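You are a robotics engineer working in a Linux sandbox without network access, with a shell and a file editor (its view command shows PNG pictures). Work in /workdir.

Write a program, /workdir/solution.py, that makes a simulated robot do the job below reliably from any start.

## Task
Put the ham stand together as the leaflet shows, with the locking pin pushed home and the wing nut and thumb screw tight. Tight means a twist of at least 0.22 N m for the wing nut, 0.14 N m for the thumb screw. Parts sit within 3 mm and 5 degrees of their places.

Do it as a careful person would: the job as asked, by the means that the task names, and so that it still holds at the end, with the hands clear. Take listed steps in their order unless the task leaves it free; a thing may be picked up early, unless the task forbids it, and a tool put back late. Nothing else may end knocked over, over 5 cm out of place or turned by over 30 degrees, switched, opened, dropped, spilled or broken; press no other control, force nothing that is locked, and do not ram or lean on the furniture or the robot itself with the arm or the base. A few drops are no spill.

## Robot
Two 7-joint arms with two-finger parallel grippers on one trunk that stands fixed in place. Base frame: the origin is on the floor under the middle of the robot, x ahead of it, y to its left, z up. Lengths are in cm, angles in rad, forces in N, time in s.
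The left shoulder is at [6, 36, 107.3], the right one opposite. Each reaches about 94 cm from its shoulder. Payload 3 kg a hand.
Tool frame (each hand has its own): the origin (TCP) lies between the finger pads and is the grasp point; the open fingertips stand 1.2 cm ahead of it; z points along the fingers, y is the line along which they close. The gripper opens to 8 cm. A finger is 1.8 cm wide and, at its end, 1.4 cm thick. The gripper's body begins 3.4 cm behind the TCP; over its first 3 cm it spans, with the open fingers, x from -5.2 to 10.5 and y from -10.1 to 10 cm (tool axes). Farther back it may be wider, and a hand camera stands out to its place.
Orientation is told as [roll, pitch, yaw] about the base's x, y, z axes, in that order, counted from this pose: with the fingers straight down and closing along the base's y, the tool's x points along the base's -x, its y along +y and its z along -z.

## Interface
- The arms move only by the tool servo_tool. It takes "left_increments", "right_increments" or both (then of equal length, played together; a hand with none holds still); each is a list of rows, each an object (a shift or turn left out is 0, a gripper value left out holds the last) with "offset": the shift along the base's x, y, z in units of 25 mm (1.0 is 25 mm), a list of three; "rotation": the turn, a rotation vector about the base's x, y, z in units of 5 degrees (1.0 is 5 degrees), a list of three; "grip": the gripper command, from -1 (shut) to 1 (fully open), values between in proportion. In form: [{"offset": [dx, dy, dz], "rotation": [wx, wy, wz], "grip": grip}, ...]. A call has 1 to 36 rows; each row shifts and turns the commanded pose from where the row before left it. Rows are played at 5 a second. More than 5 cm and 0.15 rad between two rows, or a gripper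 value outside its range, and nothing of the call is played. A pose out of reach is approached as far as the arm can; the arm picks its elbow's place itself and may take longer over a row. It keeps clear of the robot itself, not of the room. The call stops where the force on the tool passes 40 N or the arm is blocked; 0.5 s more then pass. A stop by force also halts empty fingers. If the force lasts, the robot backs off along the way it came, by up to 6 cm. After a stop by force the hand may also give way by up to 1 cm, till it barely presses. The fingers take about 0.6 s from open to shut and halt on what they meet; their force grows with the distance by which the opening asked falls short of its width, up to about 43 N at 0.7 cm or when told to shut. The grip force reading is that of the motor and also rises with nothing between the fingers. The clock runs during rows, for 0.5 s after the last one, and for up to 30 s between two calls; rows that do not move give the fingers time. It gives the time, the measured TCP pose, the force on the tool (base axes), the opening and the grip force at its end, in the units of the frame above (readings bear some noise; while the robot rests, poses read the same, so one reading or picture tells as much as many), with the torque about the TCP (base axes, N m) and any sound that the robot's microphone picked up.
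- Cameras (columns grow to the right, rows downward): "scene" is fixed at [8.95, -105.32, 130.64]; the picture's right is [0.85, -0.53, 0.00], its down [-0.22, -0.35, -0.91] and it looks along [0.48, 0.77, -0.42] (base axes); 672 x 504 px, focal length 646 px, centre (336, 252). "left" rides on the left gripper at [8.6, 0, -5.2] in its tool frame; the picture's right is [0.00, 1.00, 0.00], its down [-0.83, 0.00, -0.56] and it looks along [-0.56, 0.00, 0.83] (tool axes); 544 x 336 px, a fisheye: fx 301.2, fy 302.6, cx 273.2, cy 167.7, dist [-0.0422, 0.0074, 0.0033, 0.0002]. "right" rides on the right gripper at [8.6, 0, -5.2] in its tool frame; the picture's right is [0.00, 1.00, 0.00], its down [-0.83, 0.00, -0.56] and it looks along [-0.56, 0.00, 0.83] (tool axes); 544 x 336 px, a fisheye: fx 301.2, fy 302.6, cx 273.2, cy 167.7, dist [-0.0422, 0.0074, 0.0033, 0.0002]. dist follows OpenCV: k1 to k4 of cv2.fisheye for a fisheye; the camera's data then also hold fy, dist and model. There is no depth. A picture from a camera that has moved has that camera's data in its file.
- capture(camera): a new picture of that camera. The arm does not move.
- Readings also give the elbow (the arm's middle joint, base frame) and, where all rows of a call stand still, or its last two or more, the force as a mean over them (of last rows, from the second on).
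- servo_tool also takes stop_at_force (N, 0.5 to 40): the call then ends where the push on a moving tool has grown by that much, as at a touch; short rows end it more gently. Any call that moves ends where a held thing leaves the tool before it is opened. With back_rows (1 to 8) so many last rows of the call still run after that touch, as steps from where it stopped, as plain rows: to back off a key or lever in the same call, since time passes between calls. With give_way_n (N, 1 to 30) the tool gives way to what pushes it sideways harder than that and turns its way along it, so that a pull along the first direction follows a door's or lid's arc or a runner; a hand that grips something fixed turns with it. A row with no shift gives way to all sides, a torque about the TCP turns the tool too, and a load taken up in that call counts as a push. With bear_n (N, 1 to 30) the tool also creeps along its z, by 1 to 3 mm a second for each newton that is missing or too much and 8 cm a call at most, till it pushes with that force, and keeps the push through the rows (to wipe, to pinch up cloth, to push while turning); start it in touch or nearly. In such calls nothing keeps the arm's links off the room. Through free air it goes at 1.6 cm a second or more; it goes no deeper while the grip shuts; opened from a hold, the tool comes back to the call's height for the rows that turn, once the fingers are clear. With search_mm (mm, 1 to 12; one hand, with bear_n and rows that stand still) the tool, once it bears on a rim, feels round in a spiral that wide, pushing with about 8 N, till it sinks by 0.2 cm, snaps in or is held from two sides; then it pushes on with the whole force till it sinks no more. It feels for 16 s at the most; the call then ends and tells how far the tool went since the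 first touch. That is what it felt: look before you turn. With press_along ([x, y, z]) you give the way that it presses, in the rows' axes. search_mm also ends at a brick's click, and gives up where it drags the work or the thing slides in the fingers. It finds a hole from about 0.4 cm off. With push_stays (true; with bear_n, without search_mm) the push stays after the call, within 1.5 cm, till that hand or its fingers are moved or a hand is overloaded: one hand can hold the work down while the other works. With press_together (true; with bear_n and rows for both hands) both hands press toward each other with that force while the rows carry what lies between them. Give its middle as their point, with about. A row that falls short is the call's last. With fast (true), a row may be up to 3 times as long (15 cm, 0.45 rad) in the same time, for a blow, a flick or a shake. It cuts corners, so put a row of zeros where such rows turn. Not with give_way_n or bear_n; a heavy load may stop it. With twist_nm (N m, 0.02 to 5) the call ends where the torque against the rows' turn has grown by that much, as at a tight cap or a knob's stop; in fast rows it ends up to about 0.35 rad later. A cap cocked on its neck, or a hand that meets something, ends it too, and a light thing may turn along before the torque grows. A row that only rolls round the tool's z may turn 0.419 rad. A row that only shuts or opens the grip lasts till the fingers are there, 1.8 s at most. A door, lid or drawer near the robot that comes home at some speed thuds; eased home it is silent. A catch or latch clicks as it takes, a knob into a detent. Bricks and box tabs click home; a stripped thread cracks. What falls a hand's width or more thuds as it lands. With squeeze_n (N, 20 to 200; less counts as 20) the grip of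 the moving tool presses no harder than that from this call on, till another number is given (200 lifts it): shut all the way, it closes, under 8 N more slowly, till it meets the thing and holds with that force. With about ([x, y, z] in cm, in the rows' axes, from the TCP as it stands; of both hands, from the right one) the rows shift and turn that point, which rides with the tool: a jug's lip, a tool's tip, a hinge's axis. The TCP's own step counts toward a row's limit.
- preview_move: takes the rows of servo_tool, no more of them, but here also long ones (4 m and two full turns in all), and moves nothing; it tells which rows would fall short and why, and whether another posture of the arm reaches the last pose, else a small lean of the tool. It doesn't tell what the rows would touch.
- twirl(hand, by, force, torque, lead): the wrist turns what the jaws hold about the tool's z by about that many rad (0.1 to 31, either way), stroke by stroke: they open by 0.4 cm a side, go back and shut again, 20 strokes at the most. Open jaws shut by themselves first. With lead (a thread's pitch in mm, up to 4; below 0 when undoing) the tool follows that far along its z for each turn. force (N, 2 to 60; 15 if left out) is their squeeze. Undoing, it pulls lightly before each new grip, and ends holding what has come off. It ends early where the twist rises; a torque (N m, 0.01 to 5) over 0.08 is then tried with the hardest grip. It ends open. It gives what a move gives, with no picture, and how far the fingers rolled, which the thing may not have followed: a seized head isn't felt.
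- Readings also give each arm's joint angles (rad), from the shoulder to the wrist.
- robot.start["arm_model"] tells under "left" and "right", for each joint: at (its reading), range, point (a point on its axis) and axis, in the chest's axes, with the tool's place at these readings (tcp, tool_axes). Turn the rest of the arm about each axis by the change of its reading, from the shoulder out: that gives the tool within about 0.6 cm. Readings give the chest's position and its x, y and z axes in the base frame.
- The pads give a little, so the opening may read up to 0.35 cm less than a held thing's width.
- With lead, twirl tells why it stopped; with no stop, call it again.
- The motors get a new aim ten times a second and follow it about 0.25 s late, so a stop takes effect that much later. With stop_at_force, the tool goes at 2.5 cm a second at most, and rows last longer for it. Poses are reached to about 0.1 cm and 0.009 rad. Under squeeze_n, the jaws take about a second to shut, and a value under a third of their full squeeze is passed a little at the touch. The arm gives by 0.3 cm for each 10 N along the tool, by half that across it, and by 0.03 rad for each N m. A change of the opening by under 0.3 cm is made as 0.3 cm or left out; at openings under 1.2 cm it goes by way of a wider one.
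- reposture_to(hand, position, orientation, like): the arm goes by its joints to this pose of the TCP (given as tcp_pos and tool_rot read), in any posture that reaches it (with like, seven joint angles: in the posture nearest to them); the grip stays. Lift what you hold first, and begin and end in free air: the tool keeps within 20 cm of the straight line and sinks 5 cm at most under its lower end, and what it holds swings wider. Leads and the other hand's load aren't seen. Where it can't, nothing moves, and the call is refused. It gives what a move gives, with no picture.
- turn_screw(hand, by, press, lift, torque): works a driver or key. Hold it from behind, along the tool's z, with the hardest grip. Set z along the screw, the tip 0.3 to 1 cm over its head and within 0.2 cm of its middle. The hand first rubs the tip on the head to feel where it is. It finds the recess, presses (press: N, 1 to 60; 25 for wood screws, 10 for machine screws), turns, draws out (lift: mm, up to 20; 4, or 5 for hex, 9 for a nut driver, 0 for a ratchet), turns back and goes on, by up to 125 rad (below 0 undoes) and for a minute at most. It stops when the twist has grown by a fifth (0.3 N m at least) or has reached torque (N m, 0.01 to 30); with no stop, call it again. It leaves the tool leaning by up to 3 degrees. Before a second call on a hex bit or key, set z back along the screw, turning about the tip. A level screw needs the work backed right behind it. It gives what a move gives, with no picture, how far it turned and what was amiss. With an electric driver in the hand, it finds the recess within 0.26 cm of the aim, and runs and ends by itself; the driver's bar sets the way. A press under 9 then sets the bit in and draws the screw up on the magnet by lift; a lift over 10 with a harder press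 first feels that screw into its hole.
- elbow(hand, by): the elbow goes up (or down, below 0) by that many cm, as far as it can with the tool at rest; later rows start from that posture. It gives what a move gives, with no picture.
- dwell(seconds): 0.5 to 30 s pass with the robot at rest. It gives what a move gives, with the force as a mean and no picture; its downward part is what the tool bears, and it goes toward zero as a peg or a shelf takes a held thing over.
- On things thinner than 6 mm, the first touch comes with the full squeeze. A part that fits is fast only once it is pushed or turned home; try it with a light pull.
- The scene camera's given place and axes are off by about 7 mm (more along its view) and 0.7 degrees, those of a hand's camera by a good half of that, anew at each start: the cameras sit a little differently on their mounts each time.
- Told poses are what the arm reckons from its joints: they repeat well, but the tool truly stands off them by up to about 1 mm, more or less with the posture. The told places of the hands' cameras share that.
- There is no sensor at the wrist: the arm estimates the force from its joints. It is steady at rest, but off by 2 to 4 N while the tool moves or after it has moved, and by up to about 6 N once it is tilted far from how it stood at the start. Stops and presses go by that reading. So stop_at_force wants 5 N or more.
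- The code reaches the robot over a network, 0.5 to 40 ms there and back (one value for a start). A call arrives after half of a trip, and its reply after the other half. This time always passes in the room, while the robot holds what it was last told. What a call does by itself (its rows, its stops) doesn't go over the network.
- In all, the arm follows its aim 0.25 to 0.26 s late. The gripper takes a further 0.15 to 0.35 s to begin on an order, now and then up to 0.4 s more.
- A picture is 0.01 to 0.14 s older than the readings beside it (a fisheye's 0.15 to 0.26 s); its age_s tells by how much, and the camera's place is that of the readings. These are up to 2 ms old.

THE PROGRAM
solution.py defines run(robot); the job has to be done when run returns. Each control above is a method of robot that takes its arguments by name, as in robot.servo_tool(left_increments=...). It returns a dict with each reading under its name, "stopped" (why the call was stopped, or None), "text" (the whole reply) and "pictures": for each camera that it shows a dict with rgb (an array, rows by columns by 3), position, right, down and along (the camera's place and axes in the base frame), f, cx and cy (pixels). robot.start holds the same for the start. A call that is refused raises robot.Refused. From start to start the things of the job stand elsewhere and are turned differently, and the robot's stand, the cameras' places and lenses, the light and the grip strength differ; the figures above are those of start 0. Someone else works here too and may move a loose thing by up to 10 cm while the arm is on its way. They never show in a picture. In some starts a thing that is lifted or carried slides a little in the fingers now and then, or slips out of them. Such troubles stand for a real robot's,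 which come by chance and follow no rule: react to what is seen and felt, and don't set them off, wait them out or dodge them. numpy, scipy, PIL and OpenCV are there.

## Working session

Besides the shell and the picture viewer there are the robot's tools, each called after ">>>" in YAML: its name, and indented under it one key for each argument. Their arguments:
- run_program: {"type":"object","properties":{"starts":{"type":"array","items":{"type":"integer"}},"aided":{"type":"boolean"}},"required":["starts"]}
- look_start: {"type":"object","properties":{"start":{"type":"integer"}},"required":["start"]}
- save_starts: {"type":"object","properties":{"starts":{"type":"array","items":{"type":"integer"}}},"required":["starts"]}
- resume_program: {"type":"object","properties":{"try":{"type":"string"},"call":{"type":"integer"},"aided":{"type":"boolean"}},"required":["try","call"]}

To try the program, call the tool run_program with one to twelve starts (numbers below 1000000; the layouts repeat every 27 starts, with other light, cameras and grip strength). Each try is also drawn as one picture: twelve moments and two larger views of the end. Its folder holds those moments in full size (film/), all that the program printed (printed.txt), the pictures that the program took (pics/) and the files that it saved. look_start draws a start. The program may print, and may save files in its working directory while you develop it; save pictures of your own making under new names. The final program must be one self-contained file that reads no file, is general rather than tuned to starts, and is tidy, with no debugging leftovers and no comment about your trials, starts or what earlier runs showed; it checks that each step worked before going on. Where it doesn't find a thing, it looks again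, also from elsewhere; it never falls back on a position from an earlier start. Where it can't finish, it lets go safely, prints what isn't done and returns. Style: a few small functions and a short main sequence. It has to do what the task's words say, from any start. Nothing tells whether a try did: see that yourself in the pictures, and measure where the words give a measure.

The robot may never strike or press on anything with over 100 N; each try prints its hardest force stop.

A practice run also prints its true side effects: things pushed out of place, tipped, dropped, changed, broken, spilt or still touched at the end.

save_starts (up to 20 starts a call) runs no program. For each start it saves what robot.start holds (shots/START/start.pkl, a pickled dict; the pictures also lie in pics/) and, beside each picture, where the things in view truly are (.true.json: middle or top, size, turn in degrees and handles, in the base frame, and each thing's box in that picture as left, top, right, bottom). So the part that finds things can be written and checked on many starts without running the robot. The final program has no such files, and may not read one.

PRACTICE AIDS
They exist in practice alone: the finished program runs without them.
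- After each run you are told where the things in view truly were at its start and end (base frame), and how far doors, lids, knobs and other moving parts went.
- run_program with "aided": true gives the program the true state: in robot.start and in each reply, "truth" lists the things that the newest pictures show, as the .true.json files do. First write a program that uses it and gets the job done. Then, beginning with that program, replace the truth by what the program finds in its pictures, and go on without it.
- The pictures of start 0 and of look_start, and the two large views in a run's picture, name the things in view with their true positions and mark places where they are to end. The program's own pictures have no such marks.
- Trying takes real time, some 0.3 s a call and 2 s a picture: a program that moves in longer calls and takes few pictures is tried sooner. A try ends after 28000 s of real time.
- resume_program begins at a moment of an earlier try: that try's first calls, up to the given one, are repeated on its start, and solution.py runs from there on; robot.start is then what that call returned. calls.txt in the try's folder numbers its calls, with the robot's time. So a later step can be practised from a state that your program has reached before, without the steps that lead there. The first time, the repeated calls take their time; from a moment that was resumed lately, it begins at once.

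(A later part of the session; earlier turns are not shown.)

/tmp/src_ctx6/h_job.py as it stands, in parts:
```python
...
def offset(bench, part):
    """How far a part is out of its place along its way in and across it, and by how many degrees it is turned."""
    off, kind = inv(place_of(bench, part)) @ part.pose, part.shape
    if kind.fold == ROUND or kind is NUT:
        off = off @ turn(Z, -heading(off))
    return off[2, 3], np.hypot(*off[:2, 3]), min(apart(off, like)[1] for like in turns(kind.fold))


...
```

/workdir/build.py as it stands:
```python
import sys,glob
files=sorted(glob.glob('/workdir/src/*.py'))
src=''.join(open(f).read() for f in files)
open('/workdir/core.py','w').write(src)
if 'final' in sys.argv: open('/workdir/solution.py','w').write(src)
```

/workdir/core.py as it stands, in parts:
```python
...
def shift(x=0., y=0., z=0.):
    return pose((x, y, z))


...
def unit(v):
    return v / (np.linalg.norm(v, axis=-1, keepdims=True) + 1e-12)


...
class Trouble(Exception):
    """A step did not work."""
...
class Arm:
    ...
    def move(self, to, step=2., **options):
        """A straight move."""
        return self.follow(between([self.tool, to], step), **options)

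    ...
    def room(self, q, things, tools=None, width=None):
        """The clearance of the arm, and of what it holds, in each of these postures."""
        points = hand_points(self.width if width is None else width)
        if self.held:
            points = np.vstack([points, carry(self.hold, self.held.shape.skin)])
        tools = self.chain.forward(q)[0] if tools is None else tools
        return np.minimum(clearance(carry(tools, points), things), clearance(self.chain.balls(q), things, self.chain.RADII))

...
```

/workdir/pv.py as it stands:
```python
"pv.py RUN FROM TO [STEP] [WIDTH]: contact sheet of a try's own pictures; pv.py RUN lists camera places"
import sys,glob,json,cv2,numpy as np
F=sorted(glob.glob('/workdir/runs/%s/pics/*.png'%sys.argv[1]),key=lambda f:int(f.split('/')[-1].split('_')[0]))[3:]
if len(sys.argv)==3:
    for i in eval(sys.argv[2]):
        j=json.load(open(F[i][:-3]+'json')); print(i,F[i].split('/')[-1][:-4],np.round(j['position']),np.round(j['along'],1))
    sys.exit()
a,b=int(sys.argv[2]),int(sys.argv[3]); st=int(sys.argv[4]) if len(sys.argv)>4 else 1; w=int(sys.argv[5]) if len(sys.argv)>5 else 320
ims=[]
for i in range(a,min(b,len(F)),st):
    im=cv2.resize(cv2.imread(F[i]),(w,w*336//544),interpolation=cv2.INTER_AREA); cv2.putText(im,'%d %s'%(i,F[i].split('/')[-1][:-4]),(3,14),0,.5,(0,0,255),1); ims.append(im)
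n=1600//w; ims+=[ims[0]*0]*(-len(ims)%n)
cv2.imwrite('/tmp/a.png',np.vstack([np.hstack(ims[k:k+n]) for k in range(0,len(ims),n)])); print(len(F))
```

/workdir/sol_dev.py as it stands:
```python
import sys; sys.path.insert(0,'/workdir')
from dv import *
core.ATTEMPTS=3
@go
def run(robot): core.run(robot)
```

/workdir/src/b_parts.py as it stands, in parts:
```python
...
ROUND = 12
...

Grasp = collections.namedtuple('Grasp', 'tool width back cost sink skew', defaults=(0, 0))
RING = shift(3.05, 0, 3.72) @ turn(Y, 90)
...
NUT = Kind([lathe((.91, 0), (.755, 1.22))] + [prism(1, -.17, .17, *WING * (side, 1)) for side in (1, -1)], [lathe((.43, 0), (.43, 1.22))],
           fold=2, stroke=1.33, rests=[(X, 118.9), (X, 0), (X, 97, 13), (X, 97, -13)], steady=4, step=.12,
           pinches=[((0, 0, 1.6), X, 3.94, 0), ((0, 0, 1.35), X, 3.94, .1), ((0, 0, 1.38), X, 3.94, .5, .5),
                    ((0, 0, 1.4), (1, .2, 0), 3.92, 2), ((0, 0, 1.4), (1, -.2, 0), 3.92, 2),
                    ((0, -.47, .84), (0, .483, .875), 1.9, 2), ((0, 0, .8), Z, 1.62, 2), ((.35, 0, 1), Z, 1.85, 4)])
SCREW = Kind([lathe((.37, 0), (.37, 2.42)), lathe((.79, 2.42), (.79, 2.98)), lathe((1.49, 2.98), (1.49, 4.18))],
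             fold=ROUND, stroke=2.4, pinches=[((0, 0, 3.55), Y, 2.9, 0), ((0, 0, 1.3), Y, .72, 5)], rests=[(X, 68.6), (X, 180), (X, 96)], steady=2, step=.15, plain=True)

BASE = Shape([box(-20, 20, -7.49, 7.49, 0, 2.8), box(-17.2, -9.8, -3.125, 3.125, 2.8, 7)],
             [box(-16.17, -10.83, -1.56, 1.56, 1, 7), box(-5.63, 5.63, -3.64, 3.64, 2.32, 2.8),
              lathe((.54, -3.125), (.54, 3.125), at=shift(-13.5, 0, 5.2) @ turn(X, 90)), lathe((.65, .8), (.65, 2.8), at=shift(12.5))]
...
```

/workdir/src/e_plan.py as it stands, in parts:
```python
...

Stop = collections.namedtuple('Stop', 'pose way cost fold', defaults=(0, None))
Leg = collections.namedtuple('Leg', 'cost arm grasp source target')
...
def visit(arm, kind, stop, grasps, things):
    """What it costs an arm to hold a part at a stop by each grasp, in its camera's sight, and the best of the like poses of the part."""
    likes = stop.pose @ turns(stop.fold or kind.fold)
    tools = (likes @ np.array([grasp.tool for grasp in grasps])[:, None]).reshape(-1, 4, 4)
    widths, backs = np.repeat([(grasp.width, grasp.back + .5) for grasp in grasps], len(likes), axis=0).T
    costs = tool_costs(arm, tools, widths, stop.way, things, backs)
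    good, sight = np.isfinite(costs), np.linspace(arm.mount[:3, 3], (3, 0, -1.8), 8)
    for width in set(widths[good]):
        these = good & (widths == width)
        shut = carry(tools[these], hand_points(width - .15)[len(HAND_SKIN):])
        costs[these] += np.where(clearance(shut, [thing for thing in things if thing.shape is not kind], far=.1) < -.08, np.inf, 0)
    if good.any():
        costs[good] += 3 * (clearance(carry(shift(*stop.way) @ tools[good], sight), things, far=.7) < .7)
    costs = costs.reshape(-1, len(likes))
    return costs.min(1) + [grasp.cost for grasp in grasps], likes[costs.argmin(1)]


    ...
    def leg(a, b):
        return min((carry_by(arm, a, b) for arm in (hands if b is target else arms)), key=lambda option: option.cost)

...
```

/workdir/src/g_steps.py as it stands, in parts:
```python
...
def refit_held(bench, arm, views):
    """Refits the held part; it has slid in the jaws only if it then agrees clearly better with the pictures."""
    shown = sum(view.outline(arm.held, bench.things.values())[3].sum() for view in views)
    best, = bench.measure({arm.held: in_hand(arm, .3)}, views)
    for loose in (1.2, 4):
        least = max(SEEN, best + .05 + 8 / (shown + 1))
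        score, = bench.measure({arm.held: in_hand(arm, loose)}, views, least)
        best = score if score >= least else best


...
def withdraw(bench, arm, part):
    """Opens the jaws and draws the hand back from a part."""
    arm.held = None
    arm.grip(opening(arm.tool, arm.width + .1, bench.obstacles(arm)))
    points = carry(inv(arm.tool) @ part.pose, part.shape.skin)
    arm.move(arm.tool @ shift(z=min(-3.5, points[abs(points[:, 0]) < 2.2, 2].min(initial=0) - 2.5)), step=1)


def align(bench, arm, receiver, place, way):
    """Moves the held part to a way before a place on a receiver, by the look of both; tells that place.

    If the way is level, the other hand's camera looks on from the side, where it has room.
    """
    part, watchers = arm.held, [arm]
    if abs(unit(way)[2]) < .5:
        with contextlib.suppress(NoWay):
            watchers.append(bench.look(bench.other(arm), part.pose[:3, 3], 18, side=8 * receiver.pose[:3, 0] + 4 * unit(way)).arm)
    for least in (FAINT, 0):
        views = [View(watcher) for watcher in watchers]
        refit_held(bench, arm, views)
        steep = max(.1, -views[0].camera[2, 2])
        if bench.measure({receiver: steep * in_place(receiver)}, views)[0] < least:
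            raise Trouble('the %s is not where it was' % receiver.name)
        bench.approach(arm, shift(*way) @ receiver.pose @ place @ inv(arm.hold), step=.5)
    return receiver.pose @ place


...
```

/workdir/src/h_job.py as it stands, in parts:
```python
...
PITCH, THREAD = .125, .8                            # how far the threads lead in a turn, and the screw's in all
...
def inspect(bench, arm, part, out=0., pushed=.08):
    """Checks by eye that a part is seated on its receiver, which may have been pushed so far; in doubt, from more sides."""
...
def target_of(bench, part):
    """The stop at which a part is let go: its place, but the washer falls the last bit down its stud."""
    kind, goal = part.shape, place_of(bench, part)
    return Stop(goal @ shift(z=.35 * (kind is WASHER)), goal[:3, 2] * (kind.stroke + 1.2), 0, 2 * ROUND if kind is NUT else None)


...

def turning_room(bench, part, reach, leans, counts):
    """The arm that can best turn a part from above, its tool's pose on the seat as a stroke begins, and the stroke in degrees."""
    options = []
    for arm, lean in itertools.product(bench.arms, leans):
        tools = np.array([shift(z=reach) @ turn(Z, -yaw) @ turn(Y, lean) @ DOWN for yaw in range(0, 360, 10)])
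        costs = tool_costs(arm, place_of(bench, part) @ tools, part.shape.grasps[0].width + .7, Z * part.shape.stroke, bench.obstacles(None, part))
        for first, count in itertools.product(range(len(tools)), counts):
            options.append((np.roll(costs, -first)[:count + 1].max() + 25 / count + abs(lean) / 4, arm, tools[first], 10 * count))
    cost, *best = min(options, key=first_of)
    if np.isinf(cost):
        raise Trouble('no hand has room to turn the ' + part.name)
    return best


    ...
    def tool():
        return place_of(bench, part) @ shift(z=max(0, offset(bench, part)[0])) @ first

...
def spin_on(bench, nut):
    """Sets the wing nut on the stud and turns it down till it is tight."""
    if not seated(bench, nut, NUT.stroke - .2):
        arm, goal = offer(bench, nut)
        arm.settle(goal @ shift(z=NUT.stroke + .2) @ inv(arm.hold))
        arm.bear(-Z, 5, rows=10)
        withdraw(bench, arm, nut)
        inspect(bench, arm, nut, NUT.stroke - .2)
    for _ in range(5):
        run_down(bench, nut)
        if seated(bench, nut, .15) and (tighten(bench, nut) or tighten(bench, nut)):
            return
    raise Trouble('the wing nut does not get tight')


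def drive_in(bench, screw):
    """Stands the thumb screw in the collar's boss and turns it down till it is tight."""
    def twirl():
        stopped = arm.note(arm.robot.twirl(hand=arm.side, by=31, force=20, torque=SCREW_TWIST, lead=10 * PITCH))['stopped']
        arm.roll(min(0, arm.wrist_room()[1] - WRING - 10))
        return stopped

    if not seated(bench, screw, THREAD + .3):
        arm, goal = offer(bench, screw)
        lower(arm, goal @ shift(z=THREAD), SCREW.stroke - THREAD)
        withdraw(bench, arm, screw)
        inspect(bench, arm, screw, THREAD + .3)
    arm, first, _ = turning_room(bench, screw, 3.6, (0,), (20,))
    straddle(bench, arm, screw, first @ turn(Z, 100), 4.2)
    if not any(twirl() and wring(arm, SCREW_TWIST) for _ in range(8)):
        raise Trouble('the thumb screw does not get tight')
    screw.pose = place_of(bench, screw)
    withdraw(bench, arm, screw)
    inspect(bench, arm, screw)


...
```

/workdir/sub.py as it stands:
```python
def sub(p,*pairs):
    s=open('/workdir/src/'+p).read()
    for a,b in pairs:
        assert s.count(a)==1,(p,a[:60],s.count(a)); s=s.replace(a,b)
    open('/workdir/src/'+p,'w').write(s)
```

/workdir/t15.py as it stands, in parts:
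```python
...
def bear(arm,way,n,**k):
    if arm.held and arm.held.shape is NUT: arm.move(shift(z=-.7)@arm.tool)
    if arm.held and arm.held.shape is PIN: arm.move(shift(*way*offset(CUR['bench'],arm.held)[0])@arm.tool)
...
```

```bash
cd /workdir && grep -h -A1 "fit@align.*upright" runs/03[4-7]*/trace.txt | grep "bear" | awk -F'[][]' '{print $(NF-1)}' | tr '\n' ';' | cut -c1-700; echo; for r in runs/03[4-7]*; do sed -n '/INSTALL thumb/,$p' $r/trace.txt | grep "bear\|servo_tool\]" | head -3 | cut -c14-170; done | head -24; python pv.py 038_start212 "range(70,135)" | awk '{printf "%s:%s ", $1,$2}'
```

```text
0.88 0.07 0.21;0.89 0.04 0.26;0.91 0.07 0.23;0.79 0.09 0.34;0.89 0.02 0.09;0.84 0.04 0.66;0.88 0.06 0.47;1.34 0.09 0.25;1.04 0.08 0.28;-0.65  0.04  0.3 ;0.9  0.02 0.11;

6    [1557 servo_tool] stopped in row 5 (left hand): force; 
0    bear left 5  [-0.02 -0.03 -0.01] [-0.4  0.3 -0.6] [[2.5, -0.6, 4.7]] [2.37 0.09 0.42]
8    [1559 servo_tool] the left tool went since the first touch: [-0.04, 0.06, -1.62] | stopped in row 2 (left hand): it sank and bears again, or is held fro
4    [630 servo_tool] stopped in row 6 (left hand): force; 
8    bear left 5  [-0.02 -0.01 -0.01] [0.2 0.2 0. ] [[-0.4, 0.0, 4.4]] [2.27 0.05 0.24]
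7    [632 servo_tool] the left tool went since the first touch: [0.2, 0.06, -1.59] | stopped in row 2 (left hand): it sank and bears again, or is held from t
6    [644 servo_tool] stopped in row 10 (right hand): force; 
0    bear right 5  [-0.02 -0.03 -0.01] [ 0.1 -0.1  0. ] [[0.7, -2.2, 4.8]] [0.71 0.07 0.22]
70:319_right 71:322_right 72:326_right 73:329_right 74:333_right 75:346_right 76:350_right 77:353_right 78:359_right 79:363_right 80:373_right 81:378_right 82:381_right 83:387_right 84:391_right 85:404_right 86:408_right 87:411_right 88:418_right 89:422_right 90:434_right 91:437_right 92:441_right 93:452_right 94:457_left 95:470_left 96:475_left 97:478_left 98:484_left 99:489_right 100:498_right 101:502_right 102:505_right 103:515_right 104:520_left 105:534_left 106:537_left 107:540_left 108:546_left 109:551_right 110:560_right 111:563_right 112:566_right 113:575_right 114:580_left 115:591_left 116:595_right 117:597_left 118:599_right 119:602_left 120:604_right 121:611_right 122:642_right 123:647_right 124:650_right 125:657_left 126:659_right 127:663_left 128:666_left 129:669_left 130:674_left 131:678_right 132:681_right 133:684_right 134:687_right 
```

```bash
cd /workdir && python pv.py 038_start212 114 126 1 400; sed -n '604,658p' runs/038_start212/calls.txt | awk '{printf "%s:%s:%s ", $1,$2,substr($4,1,3)}'
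```

```text
197
604:1190.2:ser 605:1193.2:ser 606:1194.2:dwe 607:1194.3:cap 608:1195.3:dwe 609:1195.4:cap 610:1210.9:ser 611:1214.5:ser 612:1215.6:dwe 613:1215.6:cap 614:1220.3:ser 615:1221.3:dwe 616:1221.4:cap 617:1225.1:ser 618:1226.1:dwe 619:1226.2:cap 620:1234.1:ser 621:1236.3:ser 622:1237.3:dwe 623:1237.3:cap 624:1242.6:ser 625:1247.3:ser 626:1248.3:dwe 627:1248.3:cap 628:1252.7:ser 629:1253.7:dwe 630:1253.8:cap 631:1260.9:ser 632:1262.0:dwe 633:1262.0:cap 634:1266.2:ser 635:1267.3:dwe 636:1267.3:cap 637:1272.3:ser 638:1273.3:dwe 639:1273.3:cap 640:1279.9:ser 641:1280.9:dwe 642:1281.0:cap 643:1286.5:ser 644:1287.6:dwe 645:1287.6:cap 646:1291.2:ser 647:1292.3:dwe 648:1292.3:cap 649:1295.5:ser 650:1296.5:dwe 651:1296.5:cap 652:1305.3:ser 653:1306.7:ser 654:1313.5:ser 655:1314.5:dwe 656:1314.6:cap 657:1315.4:ser 658:1316.5:ser 
```

View /tmp/a.png

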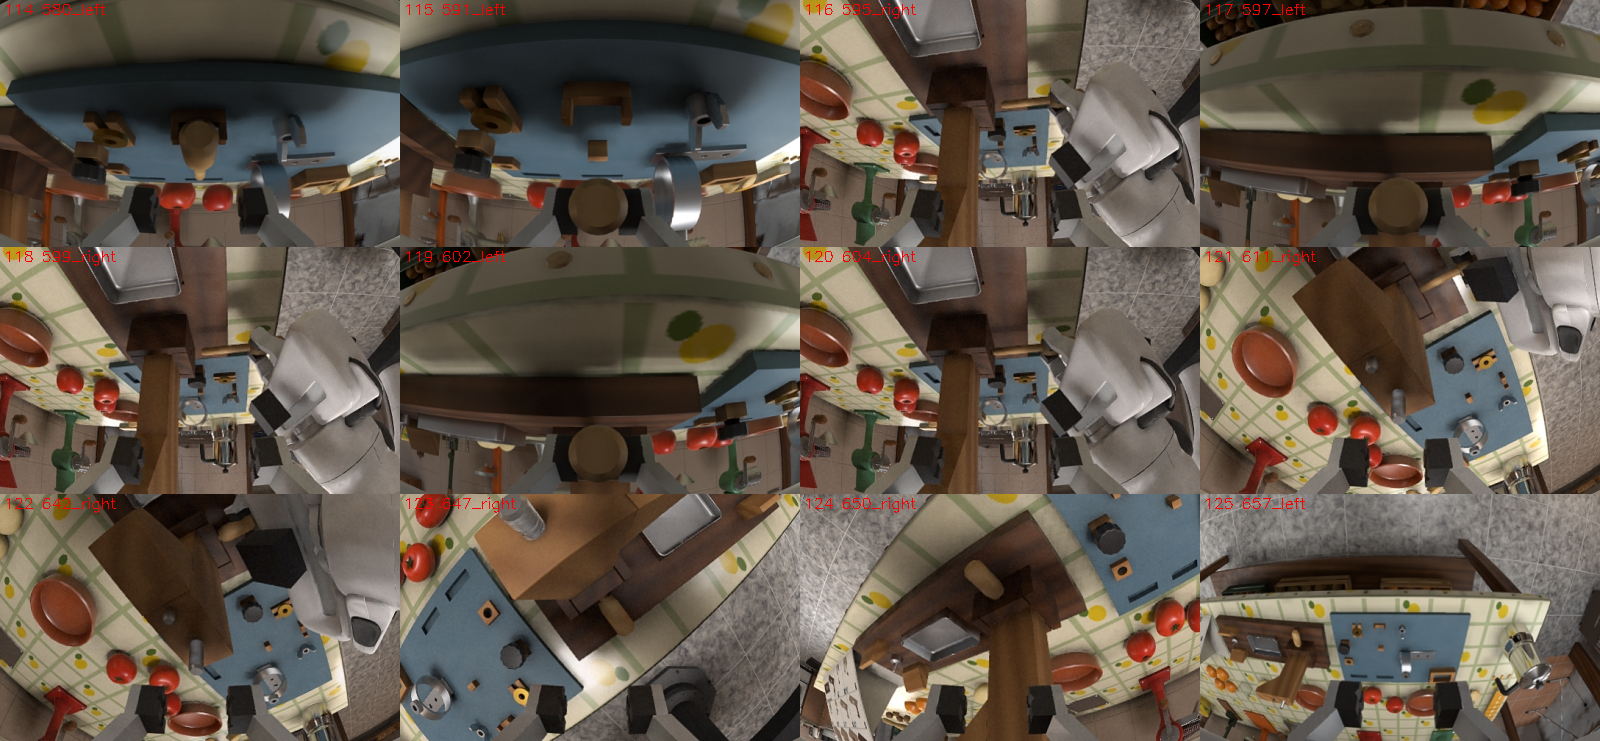

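```bash
cd /workdir && python pv.py 038_start212 134 164 1 266; awk '$1>=558 && $1<=600 {printf "%s:%s:%s ", $1,$2,substr($4,1,3)}' runs/038_start212/calls.txt
```

```text
197
558:1104.1:ser 559:1105.7:ser 560:1109.8:ser 561:1110.9:dwe 562:1110.9:cap 563:1111.8:ser 564:1112.9:ser 565:1114.4:ser 566:1115.2:ser 567:1115.9:ser 568:1116.6:ser 569:1117.4:ser 570:1118.1:ser 571:1118.8:ser 572:1120.2:ser 573:1122.7:ser 574:1124.5:ser 575:1126.2:ser 576:1127.9:ser 577:1129.7:ser 578:1131.4:ser 579:1133.2:ser 580:1134.9:ser 581:1136.6:ser 582:1138.4:ser 583:1140.1:ser 584:1141.8:ser 585:1143.6:ser 586:1145.3:ser 587:1147.5:ser 588:1149.2:ser 589:1150.6:ser 590:1151.9:ser 591:1153.5:ser 592:1154.5:dwe 593:1154.5:cap 594:1162.9:ser 595:1168.6:ser 596:1169.7:dwe 597:1169.7:cap 598:1176.5:ser 599:1177.5:dwe 600:1177.6:cap 
```

View /tmp/a.png

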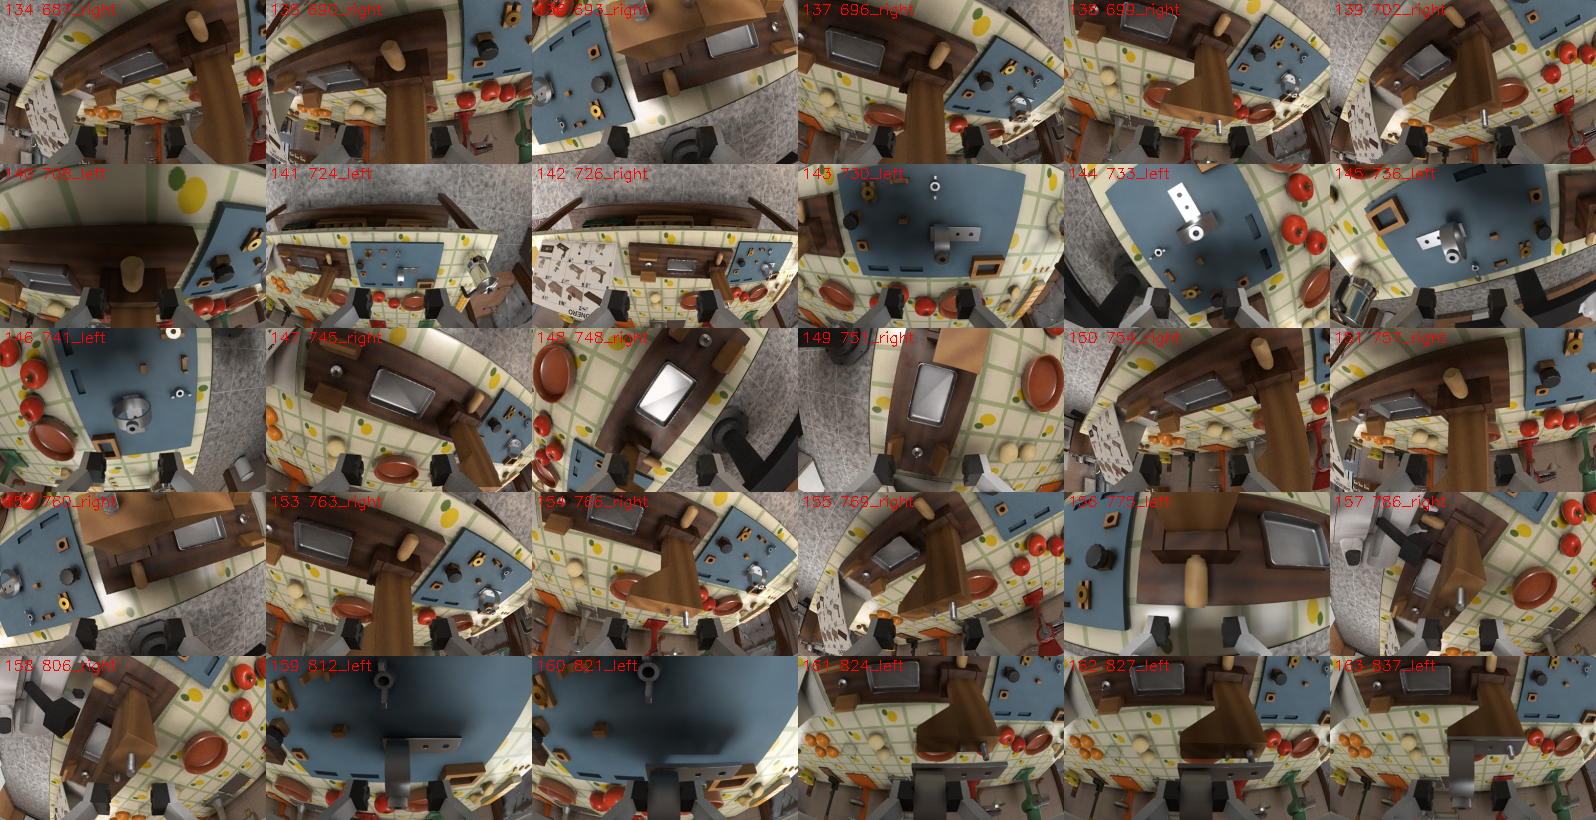

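```bash
cd /workdir && python pv.py 038_start203 76 96 1 320
```

```text
294
```

View /tmp/a.png

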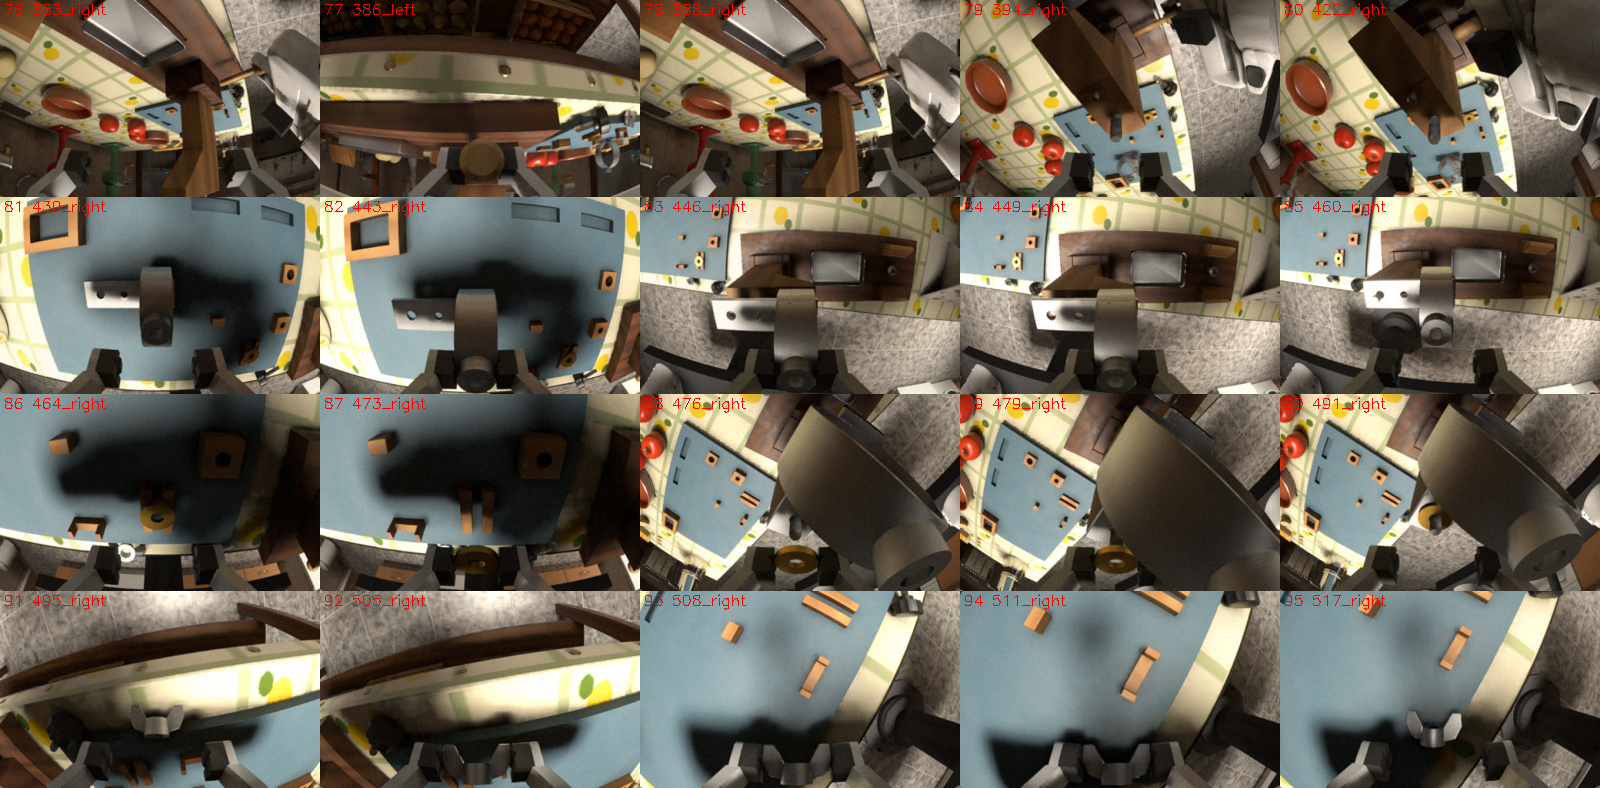

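```bash
cd /workdir && cat > p.py <<'EOF'
from sub import sub
sub('b_parts.py',("'tool width back cost sink skew', defaults=(0, 0))","'tool width back cost sink skew blind', defaults=(0, 0, False))"),
("""steady=2, step=.15, plain=True)
""","""steady=2, step=.15, plain=True)
# With its knob towards the hand's camera, the screw hides its own shank and the hole that is to take it.
SCREW.grasps = [grasp._replace(blind=grasp.tool[2, :3] @ (.52, 0, .86) > -.5) for grasp in SCREW.grasps]
"""))
sub('e_plan.py',("'pose way cost fold', defaults=(0, None))","'pose way cost fold final', defaults=(0, None, False))"),
("[grasp.cost for grasp in grasps], likes","[grasp.cost + 16 * (grasp.blind and stop.final) for grasp in grasps], likes"))
sub('g_steps.py',("    for loose in (1.2, 4):\n","    for loose in () if arm.leg.grasp.blind else (1.2, 4):\n"),
("""    If the way is level, the other hand's camera looks on from the side, where it has room.
    \"\"\"
    part, watchers = arm.held, [arm]
    if abs(unit(way)[2]) < .5:
""","""    If the way is level, the other hand's camera looks on from the side, where it has room.
    \"\"\"
    part, watchers = arm.held, [arm]
    if abs(unit(way)[2]) < .5:
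"""))
sub('h_job.py',("0, 2 * ROUND if kind is NUT else None)","0, 2 * ROUND if kind is NUT else None, True)"),
('''def turning_room(''','''def leave_on_thread(bench, arm, part, out):
    """Lets the held part go only if it bears on its thread, no farther out than so much."""
    arm.bear(-Z, 5, rows=10)
    if not .3 < offset(bench, part)[0] < out + .4:
        arm.move(shift(z=part.shape.stroke + 1 - offset(bench, part)[0]) @ arm.tool, step=.4)
        raise Trouble('the %s does not meet its thread' % part.name)
    withdraw(bench, arm, part)
    inspect(bench, arm, part, out)


def turning_room('''),
('''        arm.bear(-Z, 5, rows=10)
        withdraw(bench, arm, nut)
        inspect(bench, arm, nut, NUT.stroke - .2)
''','''        leave_on_thread(bench, arm, nut, NUT.stroke - .2)
'''),
('''        withdraw(bench, arm, screw)
        inspect(bench, arm, screw, THREAD + .3)
''','''        leave_on_thread(bench, arm, screw, THREAD + .3)
'''))
EOF
python p.py; python build.py; grep -n "1.34 0.09" -B8 -A12 runs/03[4-7]*/trace.txt | grep -v "d\[0. 0. 0.\]" | cut -c1-200 | head -24; export OMP_NUM_THREADS=1; (python t15.py thu 8 10 14 26 0 > /tmp/o1.txt 2>&1 & NOISE=2 python t15.py thu 8 10 14 26 12 > /tmp/o2.txt 2>&1; wait); cat /tmp/o1.txt /tmp/o2.txt
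```

```text
runs/036_start156/trace.txt-238- 410  802  962     fit@refit_held v75 wing nut 0.59 d[0.   0.01 0.01] [-1.  -0.4  0. ] e[-0.  -0.1  0.1]
runs/036_start156/trace.txt-241- 410  802  962     fit@align v75 upright 0.50 d[ 0.02 -0.03  0.  ] [ 0.1 -0.1  0. ] e[-0.1 -0.1  0. ]
runs/036_start156/trace.txt-242- 413  805  965     fit@refit_held v76 wing nut 0.61 d[-0.  0. -0.] [ 0.2  0.  -0.1] e[-0.  0.  0.]
runs/036_start156/trace.txt-245- 413  805  966     fit@align v76 upright 0.44 d[-0.    0.08  0.  ] [-0.  -0.1  0.1] e[-0.1 -0.   0. ]
runs/036_start156/trace.txt:246: 420  813  976    bear left 5  [-0.08 -0.04 -0.24] [-0. -0.  0.] [[-0.7, -1.5, 5.0]] [1.34 0.09 0.25]
runs/036_start156/trace.txt-247- 424  816  980     fit@inspect v77 wing nut 0.51 d[ 0.17 -0.05 -0.35] [-0.6  0.5  1.1] e[-0.   0.   0.1]
runs/036_start156/trace.txt-248- 424  816  980     fit@inspect v77 upright 0.52 d[ 0.   -0.12  0.  ] [0.  0.1 0.3] e[-0.1 -0.1  0. ]
runs/036_start156/trace.txt-249- 424  816  980     fit@inspect v77 wing nut 0.42 d[ 0.17 -0.05 -0.35] [-0.1  0.1  6. ] e[-0.   0.   0.1]
runs/036_start156/trace.txt-250- 424  816  980     fit@inspect v77 upright 0.52 d[ 0.   -0.02 -0.01] [-0.1 -0.   0.1] e[-0.1 -0.1  0. ]
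runs/036_start156/trace.txt-251- 424  816  981     fit@inspect v77 wing nut 0.51 d[ 0.15 -0.09 -0.4 ] [ 0.   0.7 15.5] e[-0. -0.  0.]
runs/036_start156/trace.txt-252- 424  816  981     fit@inspect v77 upright 0.55 d[ 0. -0.  0.] [-0. -0. -0.] e[-0.1 -0.2 -0. ]
runs/036_start156/trace.txt-253- 424  816  981    inspected [1.07 0.14 0.71]
runs/036_start156/trace.txt-254- 429  834  993     fit@check v78 upright 0.58 d[0.01 0.15 0.02] [-0.  -0.2 -0.2] e[-0.1 -0.1 -0. ]
runs/036_start156/trace.txt-255- 431  840 1002    stroke 80 of 80 w1.49 [1.7, -4.4, 0.6] -0.12 [(71.0, 103.8)]
runs/036_start156/trace.txt-256- 433  848 1012    stroke 80 of 80 w1.43 [0.7, -2.9, 2.1] 0.0 [(26.0, 103.8)]
runs/036_start156/trace.txt-257- 435  855 1021    stroke 80 of 80 w3.81 [3.1, -2.8, 1.5] -0.14 [(-54.0, 103.7)]
runs/036_start156/trace.txt-258- 437  862 1032    stroke 80 of 80 w1.59 [2.1, -0.4, 1.0] 0.02 [(-134.0, 103.7)]
8 5s  thu:l23Tr200Wr0
10 19s  thu:r19(17)r9Tr200Wr0
14 8s  thu:SHOVEr53Tr200Wr0
26 6s  thu:r53Tr200Wr0
0 3s  thu:l0Tr200Wr0
8 5s  thu:l9Tr200Wr0
10 4s  thu:SHOVEr49Tr200Wr0
14 8s  thu:SHOVEr38Tr200Wr0
26 6s  thu:r53Tr200Wr0
12 3s  thu:r15Tr200Wr0
```

```bash
cd /workdir && cat > p.py <<'EOF'
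from sub import sub
sub('h_job.py',('''    arm.bear(-Z, 5, rows=10)
    if not .3 <''','''    arm.bear(-Z, 5, rows=10)
    if offset(bench, part)[0] > out + .1:
        arm.bear(-Z, 6, rows=2, search_mm=3)
    if not .3 <'''))
EOF
python p.py; python build.py; cp sol_dev.py solution.py; sed -i 's/core.ATTEMPTS=3/core.ATTEMPTS=4/' solution.py sol_dev.py; export OMP_NUM_THREADS=1; timeout 300 python smoke.py 0 2>&1 | tail -4; rm -rf keep/src; cp -r src keep/src; df -h /workdir | tail -1
```

```text
442 The ham stand is together.
442 clock 0 real 61
/dev/vda        252G  2.4G   79G   3% /
```

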